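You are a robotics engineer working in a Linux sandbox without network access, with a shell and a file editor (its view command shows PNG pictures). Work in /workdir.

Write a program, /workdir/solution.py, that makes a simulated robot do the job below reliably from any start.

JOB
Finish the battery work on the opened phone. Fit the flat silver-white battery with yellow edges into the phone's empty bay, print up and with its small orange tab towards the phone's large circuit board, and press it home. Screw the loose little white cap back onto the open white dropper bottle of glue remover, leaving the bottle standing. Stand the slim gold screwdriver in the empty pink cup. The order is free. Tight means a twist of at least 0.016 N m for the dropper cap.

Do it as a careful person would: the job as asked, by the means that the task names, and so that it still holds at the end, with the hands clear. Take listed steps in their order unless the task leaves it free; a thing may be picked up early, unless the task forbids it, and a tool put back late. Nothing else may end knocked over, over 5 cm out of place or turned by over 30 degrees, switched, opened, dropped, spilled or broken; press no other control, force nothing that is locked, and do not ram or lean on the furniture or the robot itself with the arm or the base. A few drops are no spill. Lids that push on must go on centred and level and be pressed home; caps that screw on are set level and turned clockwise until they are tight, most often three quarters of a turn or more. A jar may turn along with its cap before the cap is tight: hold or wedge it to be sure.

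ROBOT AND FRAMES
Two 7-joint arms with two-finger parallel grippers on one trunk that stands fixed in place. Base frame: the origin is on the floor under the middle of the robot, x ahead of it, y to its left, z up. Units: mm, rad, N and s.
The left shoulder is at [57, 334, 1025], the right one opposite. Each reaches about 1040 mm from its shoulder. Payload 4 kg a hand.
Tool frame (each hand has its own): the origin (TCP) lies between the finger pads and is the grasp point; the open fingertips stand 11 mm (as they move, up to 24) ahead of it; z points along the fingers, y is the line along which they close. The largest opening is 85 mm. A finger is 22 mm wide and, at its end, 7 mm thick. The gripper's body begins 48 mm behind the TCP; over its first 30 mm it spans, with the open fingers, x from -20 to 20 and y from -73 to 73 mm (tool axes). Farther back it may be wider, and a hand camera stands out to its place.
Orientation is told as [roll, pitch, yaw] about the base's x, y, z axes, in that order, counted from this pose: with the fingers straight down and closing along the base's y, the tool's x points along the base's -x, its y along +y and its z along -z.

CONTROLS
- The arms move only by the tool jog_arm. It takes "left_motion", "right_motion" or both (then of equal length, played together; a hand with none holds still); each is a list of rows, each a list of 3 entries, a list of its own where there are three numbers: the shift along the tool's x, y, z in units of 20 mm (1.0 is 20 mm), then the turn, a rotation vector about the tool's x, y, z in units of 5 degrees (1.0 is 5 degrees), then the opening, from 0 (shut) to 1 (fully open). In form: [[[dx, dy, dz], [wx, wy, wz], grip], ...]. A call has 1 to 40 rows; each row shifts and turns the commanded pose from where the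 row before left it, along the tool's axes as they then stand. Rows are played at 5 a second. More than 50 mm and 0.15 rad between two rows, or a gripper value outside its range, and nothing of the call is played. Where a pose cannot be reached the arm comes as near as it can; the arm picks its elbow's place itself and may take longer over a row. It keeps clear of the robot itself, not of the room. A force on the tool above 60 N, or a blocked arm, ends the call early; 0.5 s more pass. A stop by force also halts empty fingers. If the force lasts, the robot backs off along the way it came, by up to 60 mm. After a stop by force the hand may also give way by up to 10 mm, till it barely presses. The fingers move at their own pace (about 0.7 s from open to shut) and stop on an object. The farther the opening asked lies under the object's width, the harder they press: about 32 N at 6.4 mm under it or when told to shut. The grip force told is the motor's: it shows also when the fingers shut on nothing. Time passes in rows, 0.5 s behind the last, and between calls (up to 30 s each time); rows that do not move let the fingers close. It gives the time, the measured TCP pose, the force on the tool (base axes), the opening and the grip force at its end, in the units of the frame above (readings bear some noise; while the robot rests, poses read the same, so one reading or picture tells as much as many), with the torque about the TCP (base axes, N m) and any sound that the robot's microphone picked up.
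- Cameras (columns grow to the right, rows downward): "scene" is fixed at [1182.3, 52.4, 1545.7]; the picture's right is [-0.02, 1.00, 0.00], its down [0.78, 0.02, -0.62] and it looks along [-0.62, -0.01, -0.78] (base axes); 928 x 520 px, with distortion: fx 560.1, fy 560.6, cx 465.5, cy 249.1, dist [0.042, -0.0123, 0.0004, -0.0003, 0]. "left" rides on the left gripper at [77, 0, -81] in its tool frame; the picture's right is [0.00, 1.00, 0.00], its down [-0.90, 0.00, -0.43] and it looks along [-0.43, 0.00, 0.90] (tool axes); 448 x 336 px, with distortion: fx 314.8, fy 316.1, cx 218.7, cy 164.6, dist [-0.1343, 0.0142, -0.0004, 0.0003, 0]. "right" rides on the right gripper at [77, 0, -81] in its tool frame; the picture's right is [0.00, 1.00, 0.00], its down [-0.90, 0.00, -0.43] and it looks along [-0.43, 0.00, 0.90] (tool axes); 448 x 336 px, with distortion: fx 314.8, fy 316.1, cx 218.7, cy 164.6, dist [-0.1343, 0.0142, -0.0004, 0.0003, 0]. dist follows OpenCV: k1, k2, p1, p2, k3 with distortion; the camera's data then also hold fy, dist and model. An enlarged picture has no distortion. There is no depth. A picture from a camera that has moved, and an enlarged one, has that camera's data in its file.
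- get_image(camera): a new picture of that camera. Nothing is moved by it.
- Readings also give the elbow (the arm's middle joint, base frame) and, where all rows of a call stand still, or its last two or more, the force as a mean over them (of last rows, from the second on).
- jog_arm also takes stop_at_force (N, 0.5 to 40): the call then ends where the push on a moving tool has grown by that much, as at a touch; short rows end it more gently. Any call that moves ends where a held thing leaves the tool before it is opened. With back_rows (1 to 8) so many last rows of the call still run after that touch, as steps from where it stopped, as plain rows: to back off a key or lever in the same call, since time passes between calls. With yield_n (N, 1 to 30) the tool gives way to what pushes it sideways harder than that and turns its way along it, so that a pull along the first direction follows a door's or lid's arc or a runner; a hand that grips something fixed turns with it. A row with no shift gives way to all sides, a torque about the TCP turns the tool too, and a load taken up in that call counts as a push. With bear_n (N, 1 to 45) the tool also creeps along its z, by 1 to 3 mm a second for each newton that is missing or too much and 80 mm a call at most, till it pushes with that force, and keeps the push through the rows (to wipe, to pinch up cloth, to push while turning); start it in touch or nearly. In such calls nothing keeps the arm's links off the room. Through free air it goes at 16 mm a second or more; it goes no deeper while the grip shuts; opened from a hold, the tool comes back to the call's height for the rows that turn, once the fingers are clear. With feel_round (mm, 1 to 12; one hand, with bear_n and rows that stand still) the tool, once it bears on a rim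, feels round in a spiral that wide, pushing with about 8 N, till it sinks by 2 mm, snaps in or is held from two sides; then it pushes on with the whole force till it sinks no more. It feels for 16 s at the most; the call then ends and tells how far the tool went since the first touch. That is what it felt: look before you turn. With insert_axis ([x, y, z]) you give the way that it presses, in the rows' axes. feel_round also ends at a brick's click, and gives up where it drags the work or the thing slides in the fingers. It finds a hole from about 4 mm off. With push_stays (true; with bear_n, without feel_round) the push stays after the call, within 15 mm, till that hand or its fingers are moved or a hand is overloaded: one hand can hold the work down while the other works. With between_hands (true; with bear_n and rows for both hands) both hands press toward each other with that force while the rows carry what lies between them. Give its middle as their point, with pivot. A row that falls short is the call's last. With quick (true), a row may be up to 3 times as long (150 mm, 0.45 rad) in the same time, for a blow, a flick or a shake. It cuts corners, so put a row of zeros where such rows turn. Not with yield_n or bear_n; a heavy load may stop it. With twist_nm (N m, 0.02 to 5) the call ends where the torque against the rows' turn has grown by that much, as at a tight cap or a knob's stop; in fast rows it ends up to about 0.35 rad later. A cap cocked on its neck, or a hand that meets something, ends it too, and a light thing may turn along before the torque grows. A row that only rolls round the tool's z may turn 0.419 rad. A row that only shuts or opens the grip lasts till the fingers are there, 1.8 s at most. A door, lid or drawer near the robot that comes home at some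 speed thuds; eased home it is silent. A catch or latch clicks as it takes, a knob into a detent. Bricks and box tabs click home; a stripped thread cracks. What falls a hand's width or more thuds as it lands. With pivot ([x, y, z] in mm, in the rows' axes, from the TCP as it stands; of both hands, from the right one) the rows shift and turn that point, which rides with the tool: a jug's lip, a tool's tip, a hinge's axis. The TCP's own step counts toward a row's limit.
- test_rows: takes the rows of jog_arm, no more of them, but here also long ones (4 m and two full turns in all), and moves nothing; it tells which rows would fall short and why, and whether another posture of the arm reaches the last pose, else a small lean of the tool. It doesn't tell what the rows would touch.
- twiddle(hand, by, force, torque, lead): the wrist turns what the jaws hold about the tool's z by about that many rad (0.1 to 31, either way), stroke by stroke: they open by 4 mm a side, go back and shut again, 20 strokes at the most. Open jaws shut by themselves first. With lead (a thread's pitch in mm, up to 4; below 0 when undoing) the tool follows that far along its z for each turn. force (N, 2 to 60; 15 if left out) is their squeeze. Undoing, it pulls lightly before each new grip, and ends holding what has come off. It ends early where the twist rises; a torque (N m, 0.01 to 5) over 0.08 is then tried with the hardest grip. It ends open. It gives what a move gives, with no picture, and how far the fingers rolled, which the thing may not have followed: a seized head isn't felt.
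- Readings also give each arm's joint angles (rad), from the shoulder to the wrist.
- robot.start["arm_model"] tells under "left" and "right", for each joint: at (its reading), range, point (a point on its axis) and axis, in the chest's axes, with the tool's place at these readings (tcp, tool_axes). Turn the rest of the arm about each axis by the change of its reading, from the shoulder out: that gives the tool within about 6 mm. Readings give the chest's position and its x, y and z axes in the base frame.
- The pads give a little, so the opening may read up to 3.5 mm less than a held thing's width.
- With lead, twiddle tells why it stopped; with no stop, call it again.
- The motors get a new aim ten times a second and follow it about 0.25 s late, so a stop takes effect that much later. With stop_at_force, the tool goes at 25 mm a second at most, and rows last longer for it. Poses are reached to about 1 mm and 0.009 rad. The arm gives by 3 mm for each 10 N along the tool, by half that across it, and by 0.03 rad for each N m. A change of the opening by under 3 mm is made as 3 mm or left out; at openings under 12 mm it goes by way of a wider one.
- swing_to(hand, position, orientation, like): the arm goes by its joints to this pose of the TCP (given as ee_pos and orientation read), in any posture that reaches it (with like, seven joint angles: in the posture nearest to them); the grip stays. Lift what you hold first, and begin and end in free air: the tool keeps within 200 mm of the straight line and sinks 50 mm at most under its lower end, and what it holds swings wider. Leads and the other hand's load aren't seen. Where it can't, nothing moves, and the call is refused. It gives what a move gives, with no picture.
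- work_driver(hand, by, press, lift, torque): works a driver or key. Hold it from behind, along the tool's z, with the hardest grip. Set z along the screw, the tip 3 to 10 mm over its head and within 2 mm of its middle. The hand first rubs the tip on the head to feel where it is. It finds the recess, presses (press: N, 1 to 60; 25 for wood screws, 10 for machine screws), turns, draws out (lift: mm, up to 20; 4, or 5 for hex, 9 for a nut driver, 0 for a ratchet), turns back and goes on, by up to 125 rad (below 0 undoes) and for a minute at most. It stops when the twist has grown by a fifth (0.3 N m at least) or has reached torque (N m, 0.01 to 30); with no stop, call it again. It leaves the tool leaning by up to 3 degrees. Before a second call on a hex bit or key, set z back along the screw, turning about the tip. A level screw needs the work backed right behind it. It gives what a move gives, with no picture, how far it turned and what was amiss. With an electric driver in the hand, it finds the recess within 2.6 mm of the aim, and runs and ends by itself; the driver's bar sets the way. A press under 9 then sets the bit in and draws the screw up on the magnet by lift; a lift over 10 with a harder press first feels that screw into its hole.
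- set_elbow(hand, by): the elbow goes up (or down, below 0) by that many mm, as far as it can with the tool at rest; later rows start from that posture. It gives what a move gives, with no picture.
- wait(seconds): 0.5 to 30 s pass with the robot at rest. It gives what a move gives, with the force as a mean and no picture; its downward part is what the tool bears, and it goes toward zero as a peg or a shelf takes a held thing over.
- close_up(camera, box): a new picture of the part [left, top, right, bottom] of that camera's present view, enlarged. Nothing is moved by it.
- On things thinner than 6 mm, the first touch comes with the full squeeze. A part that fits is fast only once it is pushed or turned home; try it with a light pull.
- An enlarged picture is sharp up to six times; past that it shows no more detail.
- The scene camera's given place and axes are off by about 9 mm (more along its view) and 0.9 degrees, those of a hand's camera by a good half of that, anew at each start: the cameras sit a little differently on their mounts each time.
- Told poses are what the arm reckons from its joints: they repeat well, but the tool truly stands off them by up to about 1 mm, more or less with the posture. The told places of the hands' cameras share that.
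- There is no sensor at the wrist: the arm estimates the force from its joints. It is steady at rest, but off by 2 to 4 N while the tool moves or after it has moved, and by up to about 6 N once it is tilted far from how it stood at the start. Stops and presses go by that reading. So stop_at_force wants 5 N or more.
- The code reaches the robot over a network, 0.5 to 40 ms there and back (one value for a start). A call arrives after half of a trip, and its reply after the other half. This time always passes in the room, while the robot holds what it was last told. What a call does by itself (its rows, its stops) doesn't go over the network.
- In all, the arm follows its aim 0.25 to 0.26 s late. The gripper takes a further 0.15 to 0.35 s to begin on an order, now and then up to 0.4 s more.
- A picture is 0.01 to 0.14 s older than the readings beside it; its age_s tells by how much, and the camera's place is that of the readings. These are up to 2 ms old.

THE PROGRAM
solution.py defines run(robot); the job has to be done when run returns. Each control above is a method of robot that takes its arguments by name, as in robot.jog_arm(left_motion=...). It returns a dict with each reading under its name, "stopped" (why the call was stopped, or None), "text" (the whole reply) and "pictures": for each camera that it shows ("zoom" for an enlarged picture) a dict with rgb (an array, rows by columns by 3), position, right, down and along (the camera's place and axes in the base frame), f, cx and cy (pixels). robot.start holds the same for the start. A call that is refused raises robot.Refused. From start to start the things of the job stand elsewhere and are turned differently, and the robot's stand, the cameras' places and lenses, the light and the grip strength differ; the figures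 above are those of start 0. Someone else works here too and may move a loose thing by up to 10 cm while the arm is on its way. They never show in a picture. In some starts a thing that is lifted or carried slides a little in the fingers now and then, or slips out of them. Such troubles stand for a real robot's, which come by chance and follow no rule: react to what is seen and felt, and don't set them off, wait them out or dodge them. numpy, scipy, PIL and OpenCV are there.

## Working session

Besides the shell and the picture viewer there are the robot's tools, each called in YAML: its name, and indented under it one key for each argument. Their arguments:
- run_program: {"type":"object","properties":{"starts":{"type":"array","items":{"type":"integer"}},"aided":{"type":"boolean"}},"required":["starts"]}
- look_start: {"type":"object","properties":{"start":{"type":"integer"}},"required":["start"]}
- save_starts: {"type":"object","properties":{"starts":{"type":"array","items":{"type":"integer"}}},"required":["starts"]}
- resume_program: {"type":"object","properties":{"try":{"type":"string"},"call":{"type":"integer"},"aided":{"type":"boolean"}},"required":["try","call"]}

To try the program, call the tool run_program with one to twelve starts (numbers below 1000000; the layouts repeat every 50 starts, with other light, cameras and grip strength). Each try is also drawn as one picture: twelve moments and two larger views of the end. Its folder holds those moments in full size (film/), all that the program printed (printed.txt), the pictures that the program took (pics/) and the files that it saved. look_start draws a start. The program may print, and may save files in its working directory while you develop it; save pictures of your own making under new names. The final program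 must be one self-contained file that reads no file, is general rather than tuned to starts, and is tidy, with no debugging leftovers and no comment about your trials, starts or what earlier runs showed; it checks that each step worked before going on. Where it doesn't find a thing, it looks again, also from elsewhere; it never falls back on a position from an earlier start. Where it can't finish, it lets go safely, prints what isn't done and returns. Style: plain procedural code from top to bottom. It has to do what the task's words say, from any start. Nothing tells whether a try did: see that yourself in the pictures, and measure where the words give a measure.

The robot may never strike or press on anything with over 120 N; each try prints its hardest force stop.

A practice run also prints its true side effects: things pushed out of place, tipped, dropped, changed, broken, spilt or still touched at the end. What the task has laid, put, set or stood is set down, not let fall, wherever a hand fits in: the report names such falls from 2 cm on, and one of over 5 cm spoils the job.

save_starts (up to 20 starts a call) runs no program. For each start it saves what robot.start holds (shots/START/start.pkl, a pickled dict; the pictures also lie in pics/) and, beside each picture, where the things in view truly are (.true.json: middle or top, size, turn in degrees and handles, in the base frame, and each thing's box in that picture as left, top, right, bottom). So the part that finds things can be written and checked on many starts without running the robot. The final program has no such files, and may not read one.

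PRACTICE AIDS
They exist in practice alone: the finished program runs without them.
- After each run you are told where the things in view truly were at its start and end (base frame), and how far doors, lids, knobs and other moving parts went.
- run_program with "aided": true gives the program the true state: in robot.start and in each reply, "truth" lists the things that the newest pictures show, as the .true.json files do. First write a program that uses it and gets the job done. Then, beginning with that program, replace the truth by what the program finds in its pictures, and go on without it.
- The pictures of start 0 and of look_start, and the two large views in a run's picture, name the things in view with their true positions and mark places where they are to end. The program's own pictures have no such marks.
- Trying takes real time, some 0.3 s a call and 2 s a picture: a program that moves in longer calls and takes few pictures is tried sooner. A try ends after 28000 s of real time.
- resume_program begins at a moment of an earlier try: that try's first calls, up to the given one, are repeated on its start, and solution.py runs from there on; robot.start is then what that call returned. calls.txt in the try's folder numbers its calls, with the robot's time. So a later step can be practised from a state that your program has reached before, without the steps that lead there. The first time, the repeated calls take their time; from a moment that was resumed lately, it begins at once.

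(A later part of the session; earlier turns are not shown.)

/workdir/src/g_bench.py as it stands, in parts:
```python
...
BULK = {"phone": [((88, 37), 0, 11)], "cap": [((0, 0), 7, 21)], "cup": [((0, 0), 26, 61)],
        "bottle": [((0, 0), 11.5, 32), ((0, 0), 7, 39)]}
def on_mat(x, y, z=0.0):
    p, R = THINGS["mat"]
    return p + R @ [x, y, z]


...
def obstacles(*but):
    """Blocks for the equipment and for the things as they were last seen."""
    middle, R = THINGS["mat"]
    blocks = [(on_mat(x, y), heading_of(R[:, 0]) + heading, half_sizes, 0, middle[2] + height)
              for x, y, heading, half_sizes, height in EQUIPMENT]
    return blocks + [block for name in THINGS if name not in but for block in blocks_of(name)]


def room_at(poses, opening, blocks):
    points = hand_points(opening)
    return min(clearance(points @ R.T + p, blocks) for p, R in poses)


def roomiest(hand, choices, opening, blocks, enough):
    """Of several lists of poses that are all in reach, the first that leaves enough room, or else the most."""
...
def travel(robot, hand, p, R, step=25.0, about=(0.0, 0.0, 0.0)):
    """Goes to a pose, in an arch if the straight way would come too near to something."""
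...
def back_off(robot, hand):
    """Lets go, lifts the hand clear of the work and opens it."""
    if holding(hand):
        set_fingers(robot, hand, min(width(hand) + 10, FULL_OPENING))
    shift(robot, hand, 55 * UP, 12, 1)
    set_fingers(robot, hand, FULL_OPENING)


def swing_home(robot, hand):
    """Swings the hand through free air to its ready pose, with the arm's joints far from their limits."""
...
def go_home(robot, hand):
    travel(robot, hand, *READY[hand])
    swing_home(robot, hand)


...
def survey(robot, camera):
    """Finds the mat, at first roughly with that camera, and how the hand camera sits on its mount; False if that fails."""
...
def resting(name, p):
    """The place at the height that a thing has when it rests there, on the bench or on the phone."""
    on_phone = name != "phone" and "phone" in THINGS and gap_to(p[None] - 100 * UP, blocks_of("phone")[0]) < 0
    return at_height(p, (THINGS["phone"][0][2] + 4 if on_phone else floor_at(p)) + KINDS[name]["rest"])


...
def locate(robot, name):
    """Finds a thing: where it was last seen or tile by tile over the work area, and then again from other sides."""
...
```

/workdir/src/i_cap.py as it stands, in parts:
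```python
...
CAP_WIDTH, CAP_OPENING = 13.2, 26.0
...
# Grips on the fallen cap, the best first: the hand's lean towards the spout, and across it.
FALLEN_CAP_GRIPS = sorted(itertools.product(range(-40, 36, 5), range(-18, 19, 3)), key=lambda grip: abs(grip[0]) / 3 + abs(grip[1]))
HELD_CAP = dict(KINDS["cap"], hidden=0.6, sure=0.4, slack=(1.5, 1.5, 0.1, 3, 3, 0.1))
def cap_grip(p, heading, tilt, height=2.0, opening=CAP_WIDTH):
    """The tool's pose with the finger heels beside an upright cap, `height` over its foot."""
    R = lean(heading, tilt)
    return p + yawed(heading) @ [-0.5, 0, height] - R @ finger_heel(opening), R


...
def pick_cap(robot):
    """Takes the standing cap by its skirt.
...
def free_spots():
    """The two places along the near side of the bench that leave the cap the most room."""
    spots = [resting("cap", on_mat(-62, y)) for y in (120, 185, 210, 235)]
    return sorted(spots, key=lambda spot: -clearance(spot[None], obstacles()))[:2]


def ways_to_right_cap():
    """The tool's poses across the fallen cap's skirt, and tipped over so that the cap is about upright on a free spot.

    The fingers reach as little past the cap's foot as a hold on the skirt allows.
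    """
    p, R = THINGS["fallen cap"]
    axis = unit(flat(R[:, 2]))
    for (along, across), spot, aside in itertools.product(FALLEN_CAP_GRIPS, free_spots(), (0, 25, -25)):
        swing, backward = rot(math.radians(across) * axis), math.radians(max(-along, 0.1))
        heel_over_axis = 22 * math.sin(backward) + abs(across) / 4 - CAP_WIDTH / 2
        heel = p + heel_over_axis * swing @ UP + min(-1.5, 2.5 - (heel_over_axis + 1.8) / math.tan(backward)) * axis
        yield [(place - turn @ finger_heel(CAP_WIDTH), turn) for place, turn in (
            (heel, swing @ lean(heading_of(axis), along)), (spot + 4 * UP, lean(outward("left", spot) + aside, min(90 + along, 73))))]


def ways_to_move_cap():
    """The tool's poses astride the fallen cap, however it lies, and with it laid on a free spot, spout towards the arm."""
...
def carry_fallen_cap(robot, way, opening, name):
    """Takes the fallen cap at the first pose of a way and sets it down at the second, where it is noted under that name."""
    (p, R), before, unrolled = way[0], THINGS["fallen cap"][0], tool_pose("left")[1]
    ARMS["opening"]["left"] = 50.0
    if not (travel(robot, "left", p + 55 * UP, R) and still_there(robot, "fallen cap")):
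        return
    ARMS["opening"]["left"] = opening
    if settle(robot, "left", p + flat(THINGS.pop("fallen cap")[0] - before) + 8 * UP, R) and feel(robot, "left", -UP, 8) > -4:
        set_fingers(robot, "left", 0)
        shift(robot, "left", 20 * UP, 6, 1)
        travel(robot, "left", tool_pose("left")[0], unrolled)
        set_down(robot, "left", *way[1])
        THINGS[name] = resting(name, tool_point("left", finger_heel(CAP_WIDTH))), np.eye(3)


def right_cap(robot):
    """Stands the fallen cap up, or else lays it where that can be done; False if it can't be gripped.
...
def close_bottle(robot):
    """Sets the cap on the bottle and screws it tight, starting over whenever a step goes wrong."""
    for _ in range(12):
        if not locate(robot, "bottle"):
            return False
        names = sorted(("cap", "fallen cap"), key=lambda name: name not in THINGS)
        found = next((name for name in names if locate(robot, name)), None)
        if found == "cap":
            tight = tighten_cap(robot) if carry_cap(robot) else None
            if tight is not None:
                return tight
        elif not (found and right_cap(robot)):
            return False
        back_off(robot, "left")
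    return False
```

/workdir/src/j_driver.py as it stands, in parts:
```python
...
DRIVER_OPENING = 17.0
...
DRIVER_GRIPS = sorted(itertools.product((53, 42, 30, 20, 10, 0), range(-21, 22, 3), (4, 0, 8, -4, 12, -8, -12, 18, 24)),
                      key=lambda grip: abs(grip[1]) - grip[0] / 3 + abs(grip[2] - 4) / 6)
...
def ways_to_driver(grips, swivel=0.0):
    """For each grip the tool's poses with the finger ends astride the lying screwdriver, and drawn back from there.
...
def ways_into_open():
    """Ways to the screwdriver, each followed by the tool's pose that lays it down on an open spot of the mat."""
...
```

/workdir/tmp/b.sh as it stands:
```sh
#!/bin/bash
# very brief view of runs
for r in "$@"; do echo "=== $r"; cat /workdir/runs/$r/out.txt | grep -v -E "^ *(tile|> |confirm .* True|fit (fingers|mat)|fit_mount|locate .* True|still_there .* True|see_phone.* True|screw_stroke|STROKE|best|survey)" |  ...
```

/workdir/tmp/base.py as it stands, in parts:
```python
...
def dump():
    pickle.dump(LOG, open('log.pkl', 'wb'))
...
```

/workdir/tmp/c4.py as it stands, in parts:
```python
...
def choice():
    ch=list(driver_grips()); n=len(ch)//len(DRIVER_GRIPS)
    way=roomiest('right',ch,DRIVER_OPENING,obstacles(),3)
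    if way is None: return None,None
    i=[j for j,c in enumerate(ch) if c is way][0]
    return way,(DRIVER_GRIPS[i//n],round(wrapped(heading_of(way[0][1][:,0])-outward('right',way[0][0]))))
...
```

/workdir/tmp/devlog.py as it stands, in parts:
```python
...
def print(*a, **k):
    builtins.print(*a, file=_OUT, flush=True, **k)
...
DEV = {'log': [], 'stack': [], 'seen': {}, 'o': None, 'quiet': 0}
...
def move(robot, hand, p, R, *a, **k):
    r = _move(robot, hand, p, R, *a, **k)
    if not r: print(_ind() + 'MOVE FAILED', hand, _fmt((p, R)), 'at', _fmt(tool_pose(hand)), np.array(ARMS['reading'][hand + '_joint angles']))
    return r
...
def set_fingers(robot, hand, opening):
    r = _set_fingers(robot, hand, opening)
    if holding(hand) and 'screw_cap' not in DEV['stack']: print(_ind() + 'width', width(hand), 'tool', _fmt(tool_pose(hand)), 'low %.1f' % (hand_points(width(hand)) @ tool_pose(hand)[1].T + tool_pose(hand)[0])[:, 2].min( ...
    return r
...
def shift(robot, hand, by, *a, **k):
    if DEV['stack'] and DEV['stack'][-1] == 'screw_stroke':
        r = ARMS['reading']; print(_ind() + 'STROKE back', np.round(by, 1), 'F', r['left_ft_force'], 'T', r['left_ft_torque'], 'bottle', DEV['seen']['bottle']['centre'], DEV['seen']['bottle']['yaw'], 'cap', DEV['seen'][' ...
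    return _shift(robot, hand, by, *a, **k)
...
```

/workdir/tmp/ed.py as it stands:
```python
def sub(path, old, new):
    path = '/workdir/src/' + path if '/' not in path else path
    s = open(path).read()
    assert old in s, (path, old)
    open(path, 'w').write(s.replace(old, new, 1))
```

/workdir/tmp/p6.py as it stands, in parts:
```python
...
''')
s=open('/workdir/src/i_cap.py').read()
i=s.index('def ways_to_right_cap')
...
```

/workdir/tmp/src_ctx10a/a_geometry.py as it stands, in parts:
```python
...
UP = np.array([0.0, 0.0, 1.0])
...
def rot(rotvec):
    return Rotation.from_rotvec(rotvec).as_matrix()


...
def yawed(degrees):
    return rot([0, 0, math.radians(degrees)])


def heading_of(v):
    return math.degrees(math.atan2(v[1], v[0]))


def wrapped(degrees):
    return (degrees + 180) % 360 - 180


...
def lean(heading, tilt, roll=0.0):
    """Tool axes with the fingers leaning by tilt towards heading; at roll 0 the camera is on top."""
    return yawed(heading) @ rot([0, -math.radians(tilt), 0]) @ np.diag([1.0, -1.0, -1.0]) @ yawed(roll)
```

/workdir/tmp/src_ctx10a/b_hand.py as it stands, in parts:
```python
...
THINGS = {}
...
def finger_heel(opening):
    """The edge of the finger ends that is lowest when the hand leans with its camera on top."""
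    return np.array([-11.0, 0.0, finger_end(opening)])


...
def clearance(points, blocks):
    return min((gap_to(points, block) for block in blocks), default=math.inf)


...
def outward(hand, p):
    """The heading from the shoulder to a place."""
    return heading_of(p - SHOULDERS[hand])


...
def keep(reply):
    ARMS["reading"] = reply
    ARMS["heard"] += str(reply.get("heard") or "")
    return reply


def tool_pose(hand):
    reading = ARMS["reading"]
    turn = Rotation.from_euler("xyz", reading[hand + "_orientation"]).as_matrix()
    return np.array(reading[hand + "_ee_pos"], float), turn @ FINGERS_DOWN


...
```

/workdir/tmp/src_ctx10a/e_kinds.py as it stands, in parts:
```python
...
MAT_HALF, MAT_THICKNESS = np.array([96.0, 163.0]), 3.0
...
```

```bash
cd /workdir && tmp/b.sh 052_start65 | grep -v "confirm cap -> False"; tmp/b.sh 053_start57 | tail -22
```

```text
=== 052_start65
 T battery [895, -33, 773] -98 4 t 233.7
 T cup [875, -160, 793] -90 0 t 243.2
 fit finger 7 ([-3.26 0 1.05] E[0.1 -0.1 -0.1] 0.90) #6
locate phone -> False t 302.1
 MOVE FAILED left ([974.3 231.78 865.14] E[180. -60. -34.1]) at ([977.9 213.6 860.3] E[179. -56.7 -22.9]) [-0.29 1.59 -1.58 0
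 travel left -> False t 439.4
 MOVE FAILED left ([890.82 33.52 851.62] E[180. -60. -47.4]) at ([889. 25.8 852.4] E[179.5 -58. -41.9]) [-0.19 1.55 -1.43 0.9
 travel left -> False t 488.9
 locate cap -> False t 537.7
 MOVE FAILED left ([822.04 -107.1 848.14] E[180. -60. -57.6]) at ([819.4 -114.2 849.1] E[179.1 -58.3 -52.1]) [-0.03 1.58 -1.4
 travel left -> False t 545.4
 confirm fallen cap -> False t 561.9
 confirm fallen cap -> False t 571.2
 confirm fallen cap -> False t 579.7
 confirm fallen cap -> False t 585.4
 feel -0.3 True went [0.1 0.3 -7.7] heel [842.4 259.7 766. ] F [-0.6, 0.4, 1.5]
 width 13.6 tool ([825.8 262.6 786.7] E[177.2 14.8 166.3]) low 759.6 N 23.8 [-1.1, 0.9, 0.9]
 T cap [834, 261, 786] -104 90 t 609.4
 T cap [841, 254, 793] 98 16 t 610.9
 T cap [816, 250, 766] -78 90 t 616.3
 STOPPED: stopped in row 4 (left hand): the held thing left the tool; the commanded pose is now the measured o 617.9
 MOVE FAILED left ([817.35 99.9 806.9 ] E[180. -73. -16.9]) at ([823.7 218.7 807.1] E[-179.7 -63.5 -26.7]) [-0.44 1.25 -0.73 
 travel left -> False t 617.9
 set_down -> False t 617.9
 carry_fallen_cap -> None t 617.9
 right_cap -> True t 617.9
 MOVE FAILED left ([963.53 208.8 856.88] E[180. -60. -35.5]) at ([964.7 193.4 855.1] E[179.3 -57.4 -26. ]) [-0.3 1.56 -1.48 0
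 travel left -> False t 744.8
 MOVE FAILED left ([889.98 33.45 851.62] E[180. -60. -47.4]) at ([888.7 24.9 852.5] E[179.5 -58.1 -42.1]) [-0.19 1.56 -1.48 0
 travel left -> False t 794.5
 locate cap -> False t 835.4
 confirm fallen cap -> False t 842.3
 confirm fallen cap -> False t 855.0
 confirm fallen cap -> False t 860.7
 feel 0.3 True went [-0.3 0.1 -8.3] heel [823.4 252.7 765.2] F [-1.5, 0.7, 2.1]
 width 13.6 tool ([807. 248.9 786. ] E[-179.9 14.8 -166.9]) low 759.5 N 23.9 [-1.1, 0.2, 1.9]
 T cap [816, 251, 786] -79 90 t 886.1
 T cap [821, 240, 791] 20 15 t 887.6
 T cap [836, 94, 795] 33 3 t 892.4
 T cap [836, 95, 779] 33 3 t 896.0
 T cap [836, 94, 774] 33 2 t 897.3
 feel -0.3 True went [0.3 -0.4 -5.7] heel [837.1 94. 766.5] F [-0.4, 0.2, 3.8]
 set_down -> True t 900.6
 carry_fallen_cap -> None t 900.6
 right_cap -> True t 900.6
 approach True [0.4 0.9 0.19 1.43 -0.81 0.16 0.71] took 2.3
 feel -0.6 True went [0.4 0. -3.4] heel [835.9 94.5 762.8] F [-1.9, 1.8, 2.1]
 width 13.6 tool ([829.4 97.2 790.6] E[180. -39.9 -16.7]) low 764.8 N 23.9 [-0.4, 0.9, 1.4]
 pick_cap -> ([-12.03 0. 26.05] 40.00 -0.60) t 935.4
 T cap [837, 95, 784] 30 1 t 935.4
 T cap [852, 201, 817] 63 1 t 936.5
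 T cap [889, 213, 817] 64 1 t 939.1
 T cap [889, 213, 811] 64 1 t 945.9
 feel 0.1 True went [0.5 0.7 -6.2] heel [888.7 212.5 801.9] F [-1, -1.3, 3.1]
 set_cap_on -> True t 949.7
 carry_cap -> True t 949.7
 T cap [889, 211, 809] 124 1 t 1024.3
 screw_cap -> True t 1060.8
 fit cap 1 ([887.99 212.52 797.78] E[0.2 0 0 ] 0.74) #231
 cap_height -> 38.46 t 1071.0
 approach True [-0.02 1.12 -0.82 1.08 -1.63 -0.96 1.75] took 2.9
 T bottle [886, 211, 779] -179 0 t 1084.2
 T cap [886, 211, 809] 6 0 t 1084.2
 screw_cap -> True t 1127.0
 fit cap 1 ([886.28 212.36 797.79] E[0.1 0 0 ] 0.75) #235
 cap_height -> 38.47 t 1133.5
 tighten_cap -> True t 1133.5
close_bottle -> True t 1133.5
 feel -1.2 True went [2.1 2. -9.4] heel [825.3 -214. 762.9] F [-1, -0.9, 0.2]
 width 11.2 tool ([819.9 -206.4 788.4] E[167.7 -7.9 91.2]) low 760.5 N 24.1 [-0.8, -0.8, -0.4]
 pick_driver -> ([49.33 0 29.22] E[-57.5 -75.7 -121.5]) t 1182.1
 T driver [824, -154, 840] 0 90 t 1182.1
 T driver [882, -158, 892] 117 8 t 1183.6
 fit held_driver 1 ([882.22 -158.24 893.46] E[178.6 9.3 -0.7] 0.73) #243
 T driver [885, -160, 817] 116 23 t 1187.6
 T driver [886, -160, 813] 112 31 t 1190.3
 stand_driver -> True t 1194.6
 driver_in_cup -> True t 1207.3
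put_driver_away -> True t 1207.3
END 1214.1 calls 678 pics 246 real 1493
 phone [902, -34, 772] -98 4
 bottle [886, 212, 779] 109 0
 driver [886, -160, 813] 112 31
 cap [886, 212, 809] -65 0
 battery [895, -33, 773] -98 4
 cup [875, -160, 793] -90 0
 T battery [892, -36, 773] -98 4 t 399.9
 T cup [875, -160, 793] -90 0 t 409.7
 fit finger 7 ([-0.2 -5.05 0.22] E[0.3 0.2 -0.1] 0.89) #6
locate phone -> False t 469.3
 feel -1.8 True went [2.2 2. -8.7] heel [825.5 -214.3 762.8] F [-1.9, 1, 2.9]
 width 10.8 tool ([820. -206.9 788.3] E[167.7 -8. 91.7]) low 760.4 N 40.9 [-2.4, 0.7, 3]
 pick_driver -> ([49.31 0 29.94] E[-57.3 -75.7 -121.1]) t 521.0
 T driver [823, -153, 840] 0 91 t 521.0
 T driver [880, -161, 891] 118 9 t 522.5
 fit held_driver 1 ([880.62 -160.71 894.24] E[179. 10.8 -0.7] 0.70) #33
 T driver [885, -160, 816] 118 24 t 526.4
 T driver [886, -159, 813] 107 31 t 529.3
 stand_driver -> True t 533.6
 driver_in_cup -> True t 546.1
put_driver_away -> True t 546.1
END 552.8 calls 96 pics 36 real 230
 phone [899, -37, 772] -98 4
 bottle [910, 229, 779] -77 0
 driver [886, -159, 813] 107 31
 cap [910, 229, 809] 150 0
 battery [892, -36, 773] -98 4
 cup [875, -160, 793] -90 0
```

```bash
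cd /workdir && python - <<'E'
import sys; sys.path.insert(0,'tmp')
from ed import sub
sub('i_cap.py','shift(robot, "left", 20 * UP, 6, 1)\n        travel','shift(robot, "left", 32 * UP, 8, 1)\n        travel')
E
cat > tmp/t_move.py <<'E'


# ---- test harness: lays the cap on its side, then moves it about with the grip that takes it however it lies
import random
def run(robot):
    keep(robot.start)
    for hand in ("right", "left"):
        swing_home(robot, hand)
    survey(robot, "scene")
    for name in ("phone", "battery", "bottle", "cap"):
        locate(robot, name)
    go_home(robot, "left")
    foot, tilt, _ = pick_cap(robot)
    p = THINGS.pop('cap')[0] + [0, 0, 13]
    shift(robot, "left", 50 * UP, 12, 1)
    for roll in (0, 90, 175):
        R = lean(-10, 35, roll); travel(robot, 'left', p + 40 * UP - R @ foot, R, 15)
    move(robot, 'left', p - R @ foot, R, 15)
    set_fingers(robot, 'left', 26); back_off(robot, 'left'); move(robot, 'left', tool_pose('left')[0], lean(-10, 35, 90)); go_home(robot, 'left')
    THINGS['fallen cap'] = resting('fallen cap', p), np.eye(3)
    THINGS['phone2'] = THINGS['battery']; BULK['phone2'] = [((55, 33), 0, 2)]
    for n in range(6):
        if not locate(robot, 'fallen cap'): break
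        p, R = THINGS['fallen cap']; ahead = outward('left', p)
        def ways():
            for _ in range(400):
                taken, laid, tilt = random.choice(range(-75, 76, 15)), random.choice(range(-60, 61, 15)), random.choice((45, 45, 55, 35, 25))
                spot = resting('cap', on_mat(random.uniform(-62, 40) if n < 5 else random.uniform(0, 40), random.uniform(180, 265)))
                if clearance(spot[None], obstacles()) < 22: continue
                if n == 5 and not 60 < abs(wrapped(heading_of(R[:, 2]) - taken + laid - ahead)) < 120: continue
                across = yawed(ahead + taken)[:, 1]
                DEV['try'] = (round(wrapped(heading_of(R[:, 2]) - ahead - taken)), tilt, spot.round())
                yield [cap_grip(p + 6 * (across @ R[:, 2]) * across, ahead + taken, tilt, -CAP_WIDTH / 2), cap_grip(spot, outward("left", spot) + laid, tilt, 0.0)]
        way = roomiest('left', ways(), 28, obstacles(), 4)
        if not way: break
        print('WAY', *DEV['try'])
        carry_fallen_cap(robot, way, 28.0, 'fallen cap'); back_off(robot, 'left')
    close_bottle(robot)
    go_home(robot, "left")
E
tmp/mk.sh tmp/t_move.py
```

```text
(no output)
```

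run_program:
  starts: [3,7,14]
  aided: true

```text
start 3: the program ran to its end; ended at 1002 s after 662 calls; force stops 0; side effects: none; picture: runs/054_start3/film.png
truly, at the start (base frame, mm): opened phone middle [901.0, -87.0, 772.0], turned -99.0 degrees; glue remover bottle middle [909.0, 174.0, 779.0], turned 43.0 degrees; precision screwdriver middle [825.0, -203.0, 767.0], turned 0.0 degrees; cup top [875.0, -210.0, 767.0], turned -90.0 degrees; warm preset key middle [820.0, -374.0, 868.0], slid to -0.0 (shut 0.0, open 2.0); temperature up key middle [833.0, -345.0, 868.0], slid to -0.0 (shut 0.0, open 2.0); temperature down key middle [843.0, -323.0, 868.0], slid to -0.0 (shut 0.0, open 2.0); air flow dial middle [833.0, -332.0, 834.0], turned to 120.0 degrees (shut 0.0, open 240.0); station power switch middle [818.0, -373.0, 829.0], turned to 12.0 degrees (shut -12.0, open 12.0); hot air handpiece middle [830.0, -439.0, 854.0], turned -108.0 degrees
truly, at the end (base frame, mm): opened phone middle [901.0, -87.0, 772.0], turned -99.0 degrees; glue remover bottle middle [904.0, 174.0, 779.0], turned -85.0 degrees; precision screwdriver middle [825.0, -203.0, 767.0], turned 0.0 degrees; cup top [875.0, -210.0, 767.0], turned -90.0 degrees; warm preset key middle [820.0, -374.0, 868.0], slid to -0.0 (shut 0.0, open 2.0); near clamp screw middle [836.0, 243.0, 772.0], turned to -0.0 degrees (shut -3240.0, open 3240.0); hot air handpiece middle [830.0, -439.0, 854.0], turned -108.0 degrees; temperature up key middle [833.0, -345.0, 868.0], slid to -0.0 (shut 0.0, open 2.0); station power switch middle [818.0, -373.0, 829.0], turned to 12.0 degrees (shut -12.0, open 12.0); temperature down key middle [843.0, -323.0, 868.0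], slid to -0.0 (shut 0.0, open 2.0); air flow dial middle [833.0, -332.0, 834.0], turned to 120.0 degrees (shut 0.0, open 240.0); dropper cap middle [904.0, 174.0, 809.0], turned 44.0 degrees; near holder jaw middle [884.0, 249.0, 776.0], slid to 0.0 (shut -18.0, open 18.0); tape scrap middle [869.0, 127.0, 760.0], turned -90.0 degrees; ribbon cable middle [825.0, 390.0, 761.0], turned 0.0 degrees; phone battery middle [867.0, 35.0, 765.0], turned -90.0 degrees
truly, parts that move: warm preset key slides from 0 (shut) to 2 (open) mm: -0 at the start, -0 to -0 on the way, -0 at the end; temperature up key slides from 0 (shut) to 2 (open) mm: -0 at the start, -0 to -0 on the way, -0 at the end; temperature down key slides from 0 (shut) to 2 (open) mm: -0 at the start, -0 to -0 on the way, -0 at the end; air flow dial turns from 0 (shut) to 240 (open) degrees: 120 at the start, 120 to 120 on the way, 120 at the end; station power switch turns from -12 (shut) to 12 (open) degrees: 12 at the start, 12 to 12 on the way, 12 at the end; near clamp screw turns from -3240 (shut) to 3240 (open) degrees: -0 at the start, -0 to -0 on the way, -0 at the end; near holder jaw slides from -18 (shut) to 18 (open) mm: 0 at the start, 0 to 0 on the way, 0 at the end; far holder jaw slides from -18 (shut) to 18 (open) mm: 0 at the start, 0 to 0 on the way, 0 at the end

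start 7: the program ran to its end; ended at 906 s after 593 calls; force stops 0; side effects: none; picture: runs/054_start7/film.png
truly, at the start (base frame, mm): opened phone middle [901.0, -37.0, 772.0], turned -99.0 degrees; glue remover bottle middle [912.0, 230.0, 779.0], turned 74.0 degrees; precision screwdriver middle [825.0, -153.0, 767.0], turned 0.0 degrees; cup top [875.0, -160.0, 767.0], turned -90.0 degrees; near clamp screw middle [836.0, 293.0, 772.0], turned to -0.0 degrees (shut -3240.0, open 3240.0); dropper cap middle [840.0, 200.0, 770.0], turned -90.0 degrees; near holder jaw middle [884.0, 299.0, 776.0], slid to 0.0 (shut -18.0, open 18.0); phone battery middle [867.0, 85.0, 765.0], turned -90.0 degrees
truly, at the end (base frame, mm): opened phone middle [901.0, -37.0, 772.0], turned -99.0 degrees; glue remover bottle middle [845.0, 204.0, 779.0], turned -106.0 degrees; precision screwdriver middle [825.0, -153.0, 767.0], turned 0.0 degrees; cup top [875.0, -160.0, 767.0], turned -90.0 degrees; dropper cap middle [845.0, 204.0, 809.0], turned 165.0 degrees; warm preset key middle [820.0, -324.0, 868.0], slid to -0.0 (shut 0.0, open 2.0); hot air handpiece middle [830.0, -389.0, 854.0], turned -108.0 degrees; near clamp screw middle [836.0, 293.0, 772.0], turned to -0.0 degrees (shut -3240.0, open 3240.0); temperature up key middle [833.0, -295.0, 868.0], slid to -0.0 (shut 0.0, open 2.0); station power switch middle [818.0, -323.0, 829.0], turned to 12.0 degrees (shut -12.0, open 12.0); tape scrap middle [869.0, 177.0, 760.0], turned -90.0 degrees; phone battery middle [867.0, 85.0, 765.0], turned -90.0 degrees; air flow dial middle [833.0, -282.0, 834.0], turned to 120.0 degrees (shut 0.0, open 240.0); near holder jaw middle [884.0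, 299.0, 776.0], slid to 0.0 (shut -18.0, open 18.0); wire scrap middle [894.0, 145.0, 760.0], turned -90.0 degrees; charging port board middle [832.0, -26.0, 768.0], turned -99.0 degrees
truly, parts that move: near clamp screw turns from -3240 (shut) to 3240 (open) degrees: -0 at the start, -0 to -0 on the way, -0 at the end; near holder jaw slides from -18 (shut) to 18 (open) mm: 0 at the start, 0 to 0 on the way, 0 at the end; air flow dial turns from 0 (shut) to 240 (open) degrees: 120 at the start, 120 to 120 on the way, 120 at the end; far holder jaw slides from -18 (shut) to 18 (open) mm: 0 at the start, 0 to 0 on the way, 0 at the end; warm preset key slides from 0 (shut) to 2 (open) mm: -0 at the start, -0 to -0 on the way, -0 at the end; temperature up key slides from 0 (shut) to 2 (open) mm: -0 at the start, -0 to -0 on the way, -0 at the end; station power switch turns from -12 (shut) to 12 (open) degrees: 12 at the start, 12 to 12 on the way, 12 at the end; temperature down key slides from 0 (shut) to 2 (open) mm: -0 at the start, -0 to -0 on the way, -0 at the end

start 14: the program ran to its end; ended at 622 s after 392 calls; force stops 0; side effects: none; picture: runs/054_start14/film.png
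truly, at the start (base frame, mm): opened phone middle [851.0, -37.0, 772.0], turned -99.0 degrees; glue remover bottle middle [885.0, 179.0, 779.0], turned 130.0 degrees; precision screwdriver middle [775.0, -153.0, 767.0], turned 0.0 degrees; cup top [862.0, -160.0, 767.0], turned 4.0 degrees; temperature up key middle [783.0, -295.0, 868.0], slid to -0.0 (shut 0.0, open 2.0); warm preset key middle [770.0, -324.0, 868.0], slid to -0.0 (shut 0.0, open 2.0); air flow dial middle [783.0, -282.0, 834.0], turned to 120.0 degrees (shut 0.0, open 240.0); station power switch middle [768.0, -323.0, 829.0], turned to 12.0 degrees (shut -12.0, open 12.0); hot air handpiece middle [780.0, -389.0, 854.0], turned -108.0 degrees; charging port board middle [782.0, -26.0, 768.0], turned -99.0 degrees; near clamp screw middle [786.0, 293.0, 772.0], turned to -0.0 degrees (shut -3240.0, open 3240.0); dropper cap middle [790.0, 200.0, 770.0], turned -90.0 degrees; glue wad middle [831.0, -194.0, 763.0], turned -91.0 degrees; pen cup middle [862.0, -160.0, 793.0], turned 4.0 degrees; hot air station middle [838.0, -351.0, 843.0], turned -114.0 degrees; rubber scrap middle [856.0, -196.0, 761.0], turned -90.0 degrees
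truly, at the end (base frame, mm): opened phone middle [851.0, -37.0, 772.0], turned -99.0 degrees; glue remover bottle middle [877.0, 239.0, 779.0], turned -19.0 degrees; precision screwdriver middle [775.0, -153.0, 767.0], turned 0.0 degrees; cup top [862.0, -160.0, 767.0], turned 4.0 degrees; warm preset key middle [770.0, -324.0, 868.0], slid to -0.0 (shut 0.0, open 2.0); hot air handpiece middle [780.0, -389.0, 854.0], turned -108.0 degrees; near clamp screw middle [786.0, 293.0, 772.0], turned to -0.0 degrees (shut -3240.0, open 3240.0); temperature up key middle [783.0, -295.0, 868.0], slid to -0.0 (shut 0.0, open 2.0); station power switch middle [768.0, -323.0, 829.0], turned to 12.0 degrees (shut -12.0, open 12.0); phone battery middle [817.0, 85.0, 765.0], turned -90.0 degrees; near holder jaw middle [834.0, 299.0, 776.0], slid to 0.0 (shut -18.0, open 18.0); air flow dial middle [783.0, -282.0, 834.0], turned to 120.0 degrees (shut 0.0, open 240.0); dropper cap middle [877.0, 239.0, 809.0], turned -102.0 degrees; charging port board middle [782.0, -26.0, 768.0], turned -99.0 degrees; hot air station middle [838.0, -351.0, 843.0], turned -114.0 degrees; board holder middle [868.0, 315.0, 770.0], turned -83.0 degrees
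truly, parts that move: temperature up key slides from 0 (shut) to 2 (open) mm: -0 at the start, -0 to -0 on the way, -0 at the end; warm preset key slides from 0 (shut) to 2 (open) mm: -0 at the start, -0 to -0 on the way, -0 at the end; air flow dial turns from 0 (shut) to 240 (open) degrees: 120 at the start, 120 to 120 on the way, 120 at the end; station power switch turns from -12 (shut) to 12 (open) degrees: 12 at the start, 12 to 12 on the way, 12 at the end; near clamp screw turns from -3240 (shut) to 3240 (open) degrees: -0 at the start, -0 to -0 on the way, -0 at the end; near holder jaw slides from -18 (shut) to 18 (open) mm: 0 at the start, 0 to 0 on the way, 0 at the end; temperature down key slides from 0 (shut) to 2 (open) mm: -0 at the start, -0 to -0 on the way, -0 at the end; far holder jaw slides from -18 (shut) to 18 (open) mm: 0 at the start, 0 to 0 on the way, 0 at the end
```

```bash
cd /workdir && for r in 3 7 14; do W=90 tmp/b.sh 054_start$r | grep -E "===|WAY|width|T cap|T bottle|STOP|FAILED|False|carry_f|right_cap|close_bottle|Trace|Error" | grep -v "confirm" | sed -E 's/ tool .*low/ low/; s/ t [0-9.]+$//' | awk '/T cap/{last=$0; next} {if(last){print last; last=""} print}' | grep -v "carry_fallen"; done
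```

```text
=== 054_start3
T cap [840, 150, 770] -90 0
 width 13.3 low 763.3 N 27.1 [-0.5, 1.4, -0
T cap [826, 152, 766] 82 90
WAY -176 55 [855. 171. 761.]
 width 14 low 762.1 N 27.5 [-0.5, 1, 3.2]
 T cap [848, 170, 767] 96 91
WAY -132 55 [897. 125. 761.]
 T cap [843, 173, 767] 49 90
 width 13.7 low 761.1 N 27.4 [0.2, -0.3, 4]
 T cap [886, 124, 767] 91 90
WAY -164 45 [836. 159. 761.]
 width 13.7 low 762 N 26.5 [0.6, 1.6, 4.2]
 T cap [828, 159, 766] 93 90
WAY 167 45 [851. 133. 761.]
 T cap [823, 157, 769] 102 94
 width 13 low 761.9 N 26.5 [2.6, 0.4, 3.6]
 T cap [839, 130, 768] 100 94
T cap [840, 132, 766] 105 90
WAY 165 45 [840. 116. 761.]
 width 13.7 low 761.7 N 26.9 [0.3, 1.4, 3.5
 T cap [836, 115, 767] 125 88
WAY -150 45 [898. 132. 761.]
 T cap [835, 112, 767] 118 90
 width 15.8 low 762.3 N 26.7 [-0.4, 0.5, 1.8]
 T cap [893, 128, 767] 134 90
 width 13 low 762.5 N 27.5 [0.1, 1, 1.7]
 T cap [844, 130, 780] -52 1
 right_cap -> True
 T cap [829, 138, 766] -109 90
 MOVE FAILED left ([965.65 161.24 859.94] E[180. -60. -38.2]) at ([966.1 144.4 858.7] E[17
 travel left -> False
 MOVE FAILED left ([897.46 57.6 851.71] E[180. -60. -45.6]) at ([896. 49.7 852.3] E[179.5 
 travel left -> False
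 MOVE FAILED left ([897.18 7.17 856.02] E[180. -60. -48.5]) at ([894.5 -2.2 856.4] E[179.5
 travel left -> False
 MOVE FAILED left ([836.12 -156.03 854.7 ] E[180. -60. -59.6]) at ([831.4 -170. 853.6] E[1
 travel left -> False
 face [1029.69 -199.51 771.07] -> False
 face [1032.39 -287.8 771.07] -> False
 locate cap -> False
 width 13.3 low 761.3 N 26.8 [1.7, -0.3, 1
 T cap [836, 132, 771] 143 2
 right_cap -> True
 width 13.7 low 763.4 N 27.3 [1.6, 1.8, 1
 T cap [908, 172, 810] 21 0
 T bottle [907, 172, 779] 15 0
 T cap [905, 173, 809] 79 0
 T bottle [904, 174, 779] -84 0
close_bottle -> True
=== 054_start7
 width 13.2 low 762.1 N 34 [3.5, 1.3, -0.7]
T cap [826, 207, 766] 91 90
WAY -170 45 [845. 158. 760.]
 width 13.5 low 760 N 33.4 [1.6, -0.3, 0.7]
 T cap [840, 162, 767] 50 90
WAY 150 45 [897. 188. 760.]
 T cap [840, 165, 767] 51 88
 width 15.8 low 760.3 N 33.6 [3.9, 0.3, 1
 T cap [891, 190, 767] 68 88
T bottle [862, 210, 779] 66 0
T bottle [849, 204, 779] 66 0
WAY 133 45 [856. 218. 760.]
 T bottle [846, 205, 779] 66 0
 T cap [889, 196, 767] 63 91
 width 15.2 low 764.2 N 33.9 [1, 1.2, 0.2]
 T cap [884, 186, 770] -63 0
 STOPPED: stopped in row 9 (left hand): the held thing left the tool; the commanded pose i
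 MOVE FAILED left ([885.6 189.7 821.3] E[-179.5 -59.9 -35.2]) at ([885.6 189.3 821.4] E[-1
 travel left -> False
 set_down -> False
 MOVE FAILED left ([958.93 223.3 850.11] E[180. -60. -34.7]) at ([958.6 210.3 851.5] E[179
 travel left -> False
 MOVE FAILED left ([958.54 223.29 849.99] E[180. -60. -34.7]) at ([957.3 210.6 851.7] E[17
 travel left -> False
 MOVE FAILED left ([974.14 381.77 858.1 ] E[180. -60. -24.8]) at ([976.5 365.9 856.5] E[17
 travel left -> False
 MOVE FAILED left ([872.13 2.49 854.71] E[180. -60. -49.9]) at ([871.3 -4.7 853.8] E[179.3
 travel left -> False
 MOVE FAILED left ([929.15 -0.29 849.59] E[180. -66. -49.1]) at ([926.7 -20. 850.9] E[179.
 travel left -> False
 MOVE FAILED left ([841.68 -106.55 849.9 ] E[180. -60. -57.2]) at ([837.2 -116.8 850.8] E[
 travel left -> False
 face [1090.32 -218.42 766.28] -> False
 MOVE FAILED left ([749.7 -194.93 850.06] E[180. -60. -65.4]) at ([745.8 -199.8 851.6] E[1
 travel left -> False
locate fallen cap -> False
 width 13.2 low 763 N 33.8 [3, -0.3, 1]
 T cap [843, 204, 809] 37 1
 T bottle [844, 203, 779] 27 0
close_bottle -> True
=== 054_start14
 width 13.3 low 761.6 N 32.9 [0.8, 0, 1.2]
T cap [767, 196, 767] 81 90
WAY -179 45 [821. 173. 760.]
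 width 13.7 low 759.9 N 32.6 [0.9, -2, 4.1]
 T cap [816, 173, 767] 94 90
T bottle [866, 235, 779] 135 0
WAY 137 35 [829. 198. 760.]
 T cap [813, 174, 767] 97 91
 width 16 low 759.7 N 32.7 [1, -0.9, 5.1]
 T cap [825, 203, 767] 38 91
WAY 152 45 [828. 195. 760.]
 T cap [827, 205, 767] 38 90
 width 16 low 760.1 N 33.1 [-1.3, -0.1, 3
 T cap [821, 196, 767] 83 90
WAY -132 25 [844. 228. 760.]
 T cap [818, 193, 766] 85 91
 width 15.6 low 759.8 N 32.4 [0.5, 0.4, 1.
 T cap [837, 226, 798] 102 91
 T bottle [872, 235, 779] 135 0
 T cap [844, 226, 792] 104 93
 STOPPED: stopped in row 5 (left hand): the arm was blocked (hand on something outside); t
 MOVE FAILED left ([843.06 228.27 792.58] E[180. -25. -37.4]) at ([849.7 228.7 813.3] E[-1
 set_down -> False
T bottle [878, 238, 779] 138 0
T cap [839, 212, 766] 15 90
WAY -67 25 [822. 174. 760.]
 width 22 low 759.9 N 33 [0.1, 0.2, 2.5]
 T cap [824, 174, 767] 55 90
T cap [825, 174, 766] 57 94
WAY -82 45 [846. 218. 760.]
 width 21.2 low 760 N 33.4 [1, -1.1, 4.1]
 T cap [848, 218, 766] 2 96
T cap [847, 219, 766] -2 90
 width 12.7 low 760.4 N 32.3 [-1.1, -0.2, 2.1
 T cap [784, 184, 772] 25 17
 right_cap -> True
 T cap [780, 184, 770] 24 0
 width 12.7 low 761.6 N 32.9 [0, 0.1, 1.7
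 T cap [879, 238, 811] 54 0
 T bottle [874, 234, 779] 52 0
 T cap [874, 235, 809] -32 0
 T bottle [877, 239, 779] 54 0
 T cap [877, 239, 809] -30 0
close_bottle -> True
```

```bash
cd /workdir && W=150 tmp/b.sh 054_start3 | grep -B14 -A3 -m1 "right_cap ->"; echo; W=150 tmp/b.sh 054_start3 | grep -B12 "right_cap ->" | tail -13; echo;  W=150 tmp/b.sh 054_start14 | grep -B12 "right_cap ->" | tail -13
```

```text
 T cap [893, 128, 767] 134 90 t 296.5
 feel -1.4 True went [-0.2 -0.4 -4.6] heel [897.3 131.8 762.2] F [-0.3, 0.8, 5.7]
 set_down -> True t 299.4
carry_fallen_cap -> None t 299.4
 feel -0.4 True went [-0.4 0.1 -7.6] heel [906.4 144.4 778.9] F [-0.5, 1.3, 2.9]
 width 13 tool ([887.1 131.3 791.7] E[-158.5 33.3 -123.4]) low 762.5 N 27.5 [0.1, 1, 1.7]
 T cap [894, 128, 798] 136 90 t 334.8
 T cap [910, 136, 820] -26 5 t 336.3
 T cap [845, 130, 818] -51 1 t 341.1
 T cap [844, 130, 789] -52 1 t 343.4
 T cap [844, 130, 780] -52 1 t 345.1
 feel 3.2 True went [0.2 0.1 -9.2] heel [834.9 133.7 762. ] F [0.3, 1.3, 3.7]
 set_down -> True t 349.2
 carry_fallen_cap -> None t 349.2
 right_cap -> True t 349.2
 T cap [829, 138, 766] -109 90 t 349.2
 confirm cap -> False t 363.1
 confirm cap -> False t 372.9

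 confirm fallen cap -> False t 727.5
 confirm fallen cap -> False t 734.0
 feel -0.3 True went [-0.7 0.6 -7.7] heel [838.9 134.6 768.8] F [1.4, -0.8, 1.6]
 width 13.3 tool ([821.5 141.2 788.1] E[-179.9 20.3 159.7]) low 761.3 N 26.8 [1.7, -0.3, 1.6]
 T cap [830, 137, 799] -109 91 t 755.0
 T cap [835, 128, 806] 119 11 t 756.5
 T cap [835, 132, 809] 143 3 t 761.7
 T cap [835, 132, 779] 143 3 t 763.5
 T cap [836, 132, 771] 143 2 t 765.2
 feel 1.9 True went [0.9 0. -7.9] heel [836.4 133.9 763.1] F [0.5, 2.4, 4.1]
 set_down -> True t 768.9
 carry_fallen_cap -> None t 768.9
 right_cap -> True t 768.9

T cap [847, 219, 766] -2 90 t 326.5
 confirm bottle -> False t 335.8
 feel 0.3 True went [0.3 0.9 -8.3] heel [847.7 226.9 764.7] F [-1.7, 0.3, 2.8]
 width 12.7 tool ([840. 216.1 787.8] E[-162.2 0. -91.9]) low 760.4 N 32.3 [-1.1, -0.2, 2.1]
 T cap [846, 219, 798] -2 90 t 358.9
 T cap [854, 206, 805] 6 30 t 360.5
 T cap [784, 184, 810] 25 17 t 363.4
 T cap [784, 184, 777] 26 17 t 365.8
 T cap [784, 184, 772] 25 17 t 367.7
 feel -0.8 True went [-0.1 -0.1 -5.2] heel [784. 183.9 764.3] F [0.7, -1.6, 4.9]
 set_down -> True t 370.6
 carry_fallen_cap -> None t 370.6
 right_cap -> True t 370.6
```

```bash
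cd /workdir && python - <<'E'
import sys; sys.path.insert(0,'tmp')
from ed import sub
sub('i_cap.py','itertools.product(range(-40, 36, 5), range(-18, 19, 3))','itertools.product(range(-40, 26, 5), range(-18, 19, 3))')
sub('i_cap.py','''    The fingers reach as little past the cap's foot as a hold on the skirt allows.
''','''    The fingers reach as little past the cap's foot as a hold on the skirt allows, since they keep it off the bench.
''')
sub('i_cap.py','''    for (along, across), spot, aside in itertools.product(FALLEN_CAP_GRIPS, free_spots(), (0, 25, -25)):
        swing, backward = rot(math.radians(across) * axis), math.radians(max(-along, 0.1))
        heel_over_axis = 22 * math.sin(backward) + abs(across) / 4 - CAP_WIDTH / 2
        heel = p + heel_over_axis * swing @ UP + min(-1.5, 2.5 - (heel_over_axis + 1.8) / math.tan(backward)) * axis
        yield [(place - turn @ finger_heel(CAP_WIDTH), turn) for place, turn in (
            (heel, swing @ lean(heading_of(axis), along)), (spot + 4 * UP, lean(outward("left", spot) + aside, min(90 + along, 73))))]
''','''    for (along, across), spot, aside in itertools.product(FALLEN_CAP_GRIPS, free_spots(), (0, 25, -25)):
        swing, backward = rot(math.radians(across) * axis), math.radians(max(-along, 0.1))
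        heel_over = 22 * math.sin(backward) + abs(across) / 4 - CAP_WIDTH / 2
        heel_behind = max(1.5, (heel_over + 1.8) / math.tan(backward) - 2.5)
        heels = [(p + heel_over * swing @ UP - heel_behind * axis, swing @ lean(heading_of(axis), along)),
                 (spot + 4 * UP, lean(outward("left", spot) + aside, min(90 + along, 73)))]
        if heel_behind < 9:
            yield [(heel - turn @ finger_heel(CAP_WIDTH), turn) for heel, turn in heels]
''')
sub('i_cap.py','''        if not locate(robot, "bottle"):
            return False
        names = sorted(("cap", "fallen cap"), key=lambda name: name not in THINGS)
        found = next((name for name in names if locate(robot, name)), None)
        if found == "cap":
''','''        names = sorted(("cap", "fallen cap"), key=lambda name: name not in THINGS)
        found = next((name for name in names if locate(robot, name)), None)
        if not (found and locate(robot, "bottle")):
            return False
        if found == "cap":
''')
sub('i_cap.py','elif not (found and right_cap(robot)):','elif not right_cap(robot):')
E
cd tmp; python c18.py | sed -E "s/'R[0-9]+\(9\)', //g"
```

```text
BAD -50 [ 23. 284.   4.] -166 d 773 clr 7 bottle [ -5. -36.  -7.] ['none'] 2.3
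-50 ['M(3)R6(9)', 'M(4)R16(9)', 'M(4)R17(9)', 'M(5)R16(9)', 'R11(3)', 'R12(7)', 'R16(5)', 'R17(4)', 'R21(5)', 'R21(7)', 'R27(6)', 'R27(6)', 'R41(0)', 'R41(2)', 'R42(2)', 'R6(4)', 'R7(6)', 'none']
BAD 0 [ 25. 235.   4.] 129 d 825 clr 17 bottle [-14. -25.  -7.] ['none'] 1.4
BAD 0 [  4. 267.   4.] 27 d 807 clr 22 bottle [ 29. -21.  -7.] ['none'] 1.7
0 ['M(0)R7(9)', 'M(2)R0(9)', 'M(4)R0(9)', 'M(5)R41(9)', 'M(6)R17(9)', 'M(6)R7(9)', 'M(9)R6(9)', 'M(9)R7(9)', 'R16(6)', 'R16(7)', 'R2(2)', 'R22(7)', 'R36(8)', 'R7(5)', 'none', 'none']
BAD 50 [ -9. 251.   4.] -29 d 846 clr 15 bottle [  1. -26.  -7.] ['none'] 1.0
BAD 50 [-21. 208.   4.] 42 d 833 clr 12 bottle [  1. -23.  -7.] ['none'] 1.2
BAD 50 [ 35. 182.   4.] 51 d 884 clr 23 bottle [-35.   4.  -7.] ['none'] 0.6
BAD 50 [-57. 227.   4.] -165 d 804 clr 16 bottle [-0. 28. -7.] ['none'] 1.4
BAD 50 [  8. 266.   4.] -7 d 854 clr 20 bottle [ 22. -22.  -7.] ['none'] 1.0
BAD 50 [ -4. 215.   4.] -36 d 848 clr 10 bottle [ 8. 20. -7.] ['none'] 1.1
50 ['M(0)R0(9)', 'M(3)M(9)R0(9)', 'M(3)R0(9)', 'M(4)M(9)R0(9)', 'M(4)R0(9)', 'M(5)R2(9)', 'M(7)R0(9)', 'M(7)R0(9)', 'M(7)R0(9)', 'M(8)R2(9)', 'M(9)M(9)R0(9)', 'M(9)R0(9)', 'M(9)R0(9)', 'M(9)R0(9)', 'M(9)R1(9)', 'M(9)R2(9)', 'R0(8)', 'R16(4)', 'R26(4)', 'R41(3)', 'R41(5)', 'none', 'none', 'none', 'none', 'none', 'none']
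9 165
```

```bash
cd /workdir/tmp && cat > c19.py <<'E'
from off import *
exec(open('/workdir/src/j_driver.py').read())
import random, multiprocessing as mp
def case(seed):
    random.seed(seed)
    ox,oy=random.choice((-50,0,50)),random.choice((-50,0,50))
    THINGS.clear(); THINGS['mat']=np.array([851.+ox,-24+oy,762.5]),yawed(2)
    THINGS['phone']=on_mat(-12,-11,6.5),yawed(-9)
    cup=np.array([825.+ox,-160+oy,762.5])+([random.uniform(0,40),random.uniform(-5,20),0] if random.random()<0.35 else 0)
    THINGS['cup']=cup,np.eye(3)
    while True:
        p=resting('driver',cup+[random.gauss(-10,40),random.gauss(-25,35),0]); h=random.uniform(-180,180)
        if clearance(p+np.outer(np.linspace(-1,1,22),53*yawed(h)[:,0]),obstacles())>3 and p[0]>755+ox+8: break
    THINGS['driver']=p,yawed(h)@rot([0,math.pi/2,0])
    t=time.time()
    way=roomiest("right", ways_to_driver(DRIVER_GRIPS), DRIVER_OPENING, obstacles(), 3); kind='direct'
    if not way: way=roomiest("right", ways_into_open(), DRIVER_OPENING, obstacles(), 3); kind='relay' if way else 'none'
    return kind,ox,oy,p-THINGS['mat'][0],h,cup-THINGS['mat'][0],time.time()-t,room_at(way,17,obstacles()) if way else 0
if __name__=='__main__':
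    with mp.Pool(4) as P: R=P.map(case,range(120))
    pickle.dump(R,open('c19.pkl','wb'))
    for ox in (-50,0,50): print(ox,{k:sum(r[0]==k and r[1]==ox for r in R) for k in('direct','relay','none')})
    print('max t',max(r[6] for r in R))
    ims=[]
    for ox in (-50,0,50):
        im=np.full((700,440,3),255,np.uint8); THINGS.clear(); THINGS['mat']=np.zeros(3),yawed(2)
        px=lambda q:(int(220-2*(q[1]+170)*-1*-1) if 0 else int(220-1.5*(q[1]+170)),int(420-1.5*q[0]))
        for m,h,hs,r,top in obstacles()+[(np.zeros(3),2,MAT_HALF,0,0),(on_mat(-12,-11),-9,(88,37),0,0)]:
            cv2.polylines(im,[np.array([px(m+yawed(h)@[a*hs[0],b*hs[1],0]) for a,b in((1,1),(1,-1),(-1,-1),(-1,1))])],True,(90,90,90))
        cv2.circle(im,px([-26,-136]),38,(200,0,200))
        for k,o,_,p,h,cup,_,_ in R:
            if o==ox:
                d=53*yawed(h)[:,0]; cv2.arrowedLine(im,px(p-d),px(p+d),{'direct':(0,170,0),'relay':(220,120,0),'none':(0,0,255)}[k],2 if k=='none' else 1,tipLength=0.05)
        ims.append(im[170:])
    cv2.imwrite('v.png',np.hstack(ims))
E
nproc; time python c19.py
```

```text
2
-50 {'direct': 33, 'relay': 7, 'none': 5}
0 {'direct': 22, 'relay': 6, 'none': 12}
50 {'direct': 19, 'relay': 4, 'none': 12}
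max t 26.21395444869995
real	0m42.550s
user	1m21.740s
sys	0m0.120s
```

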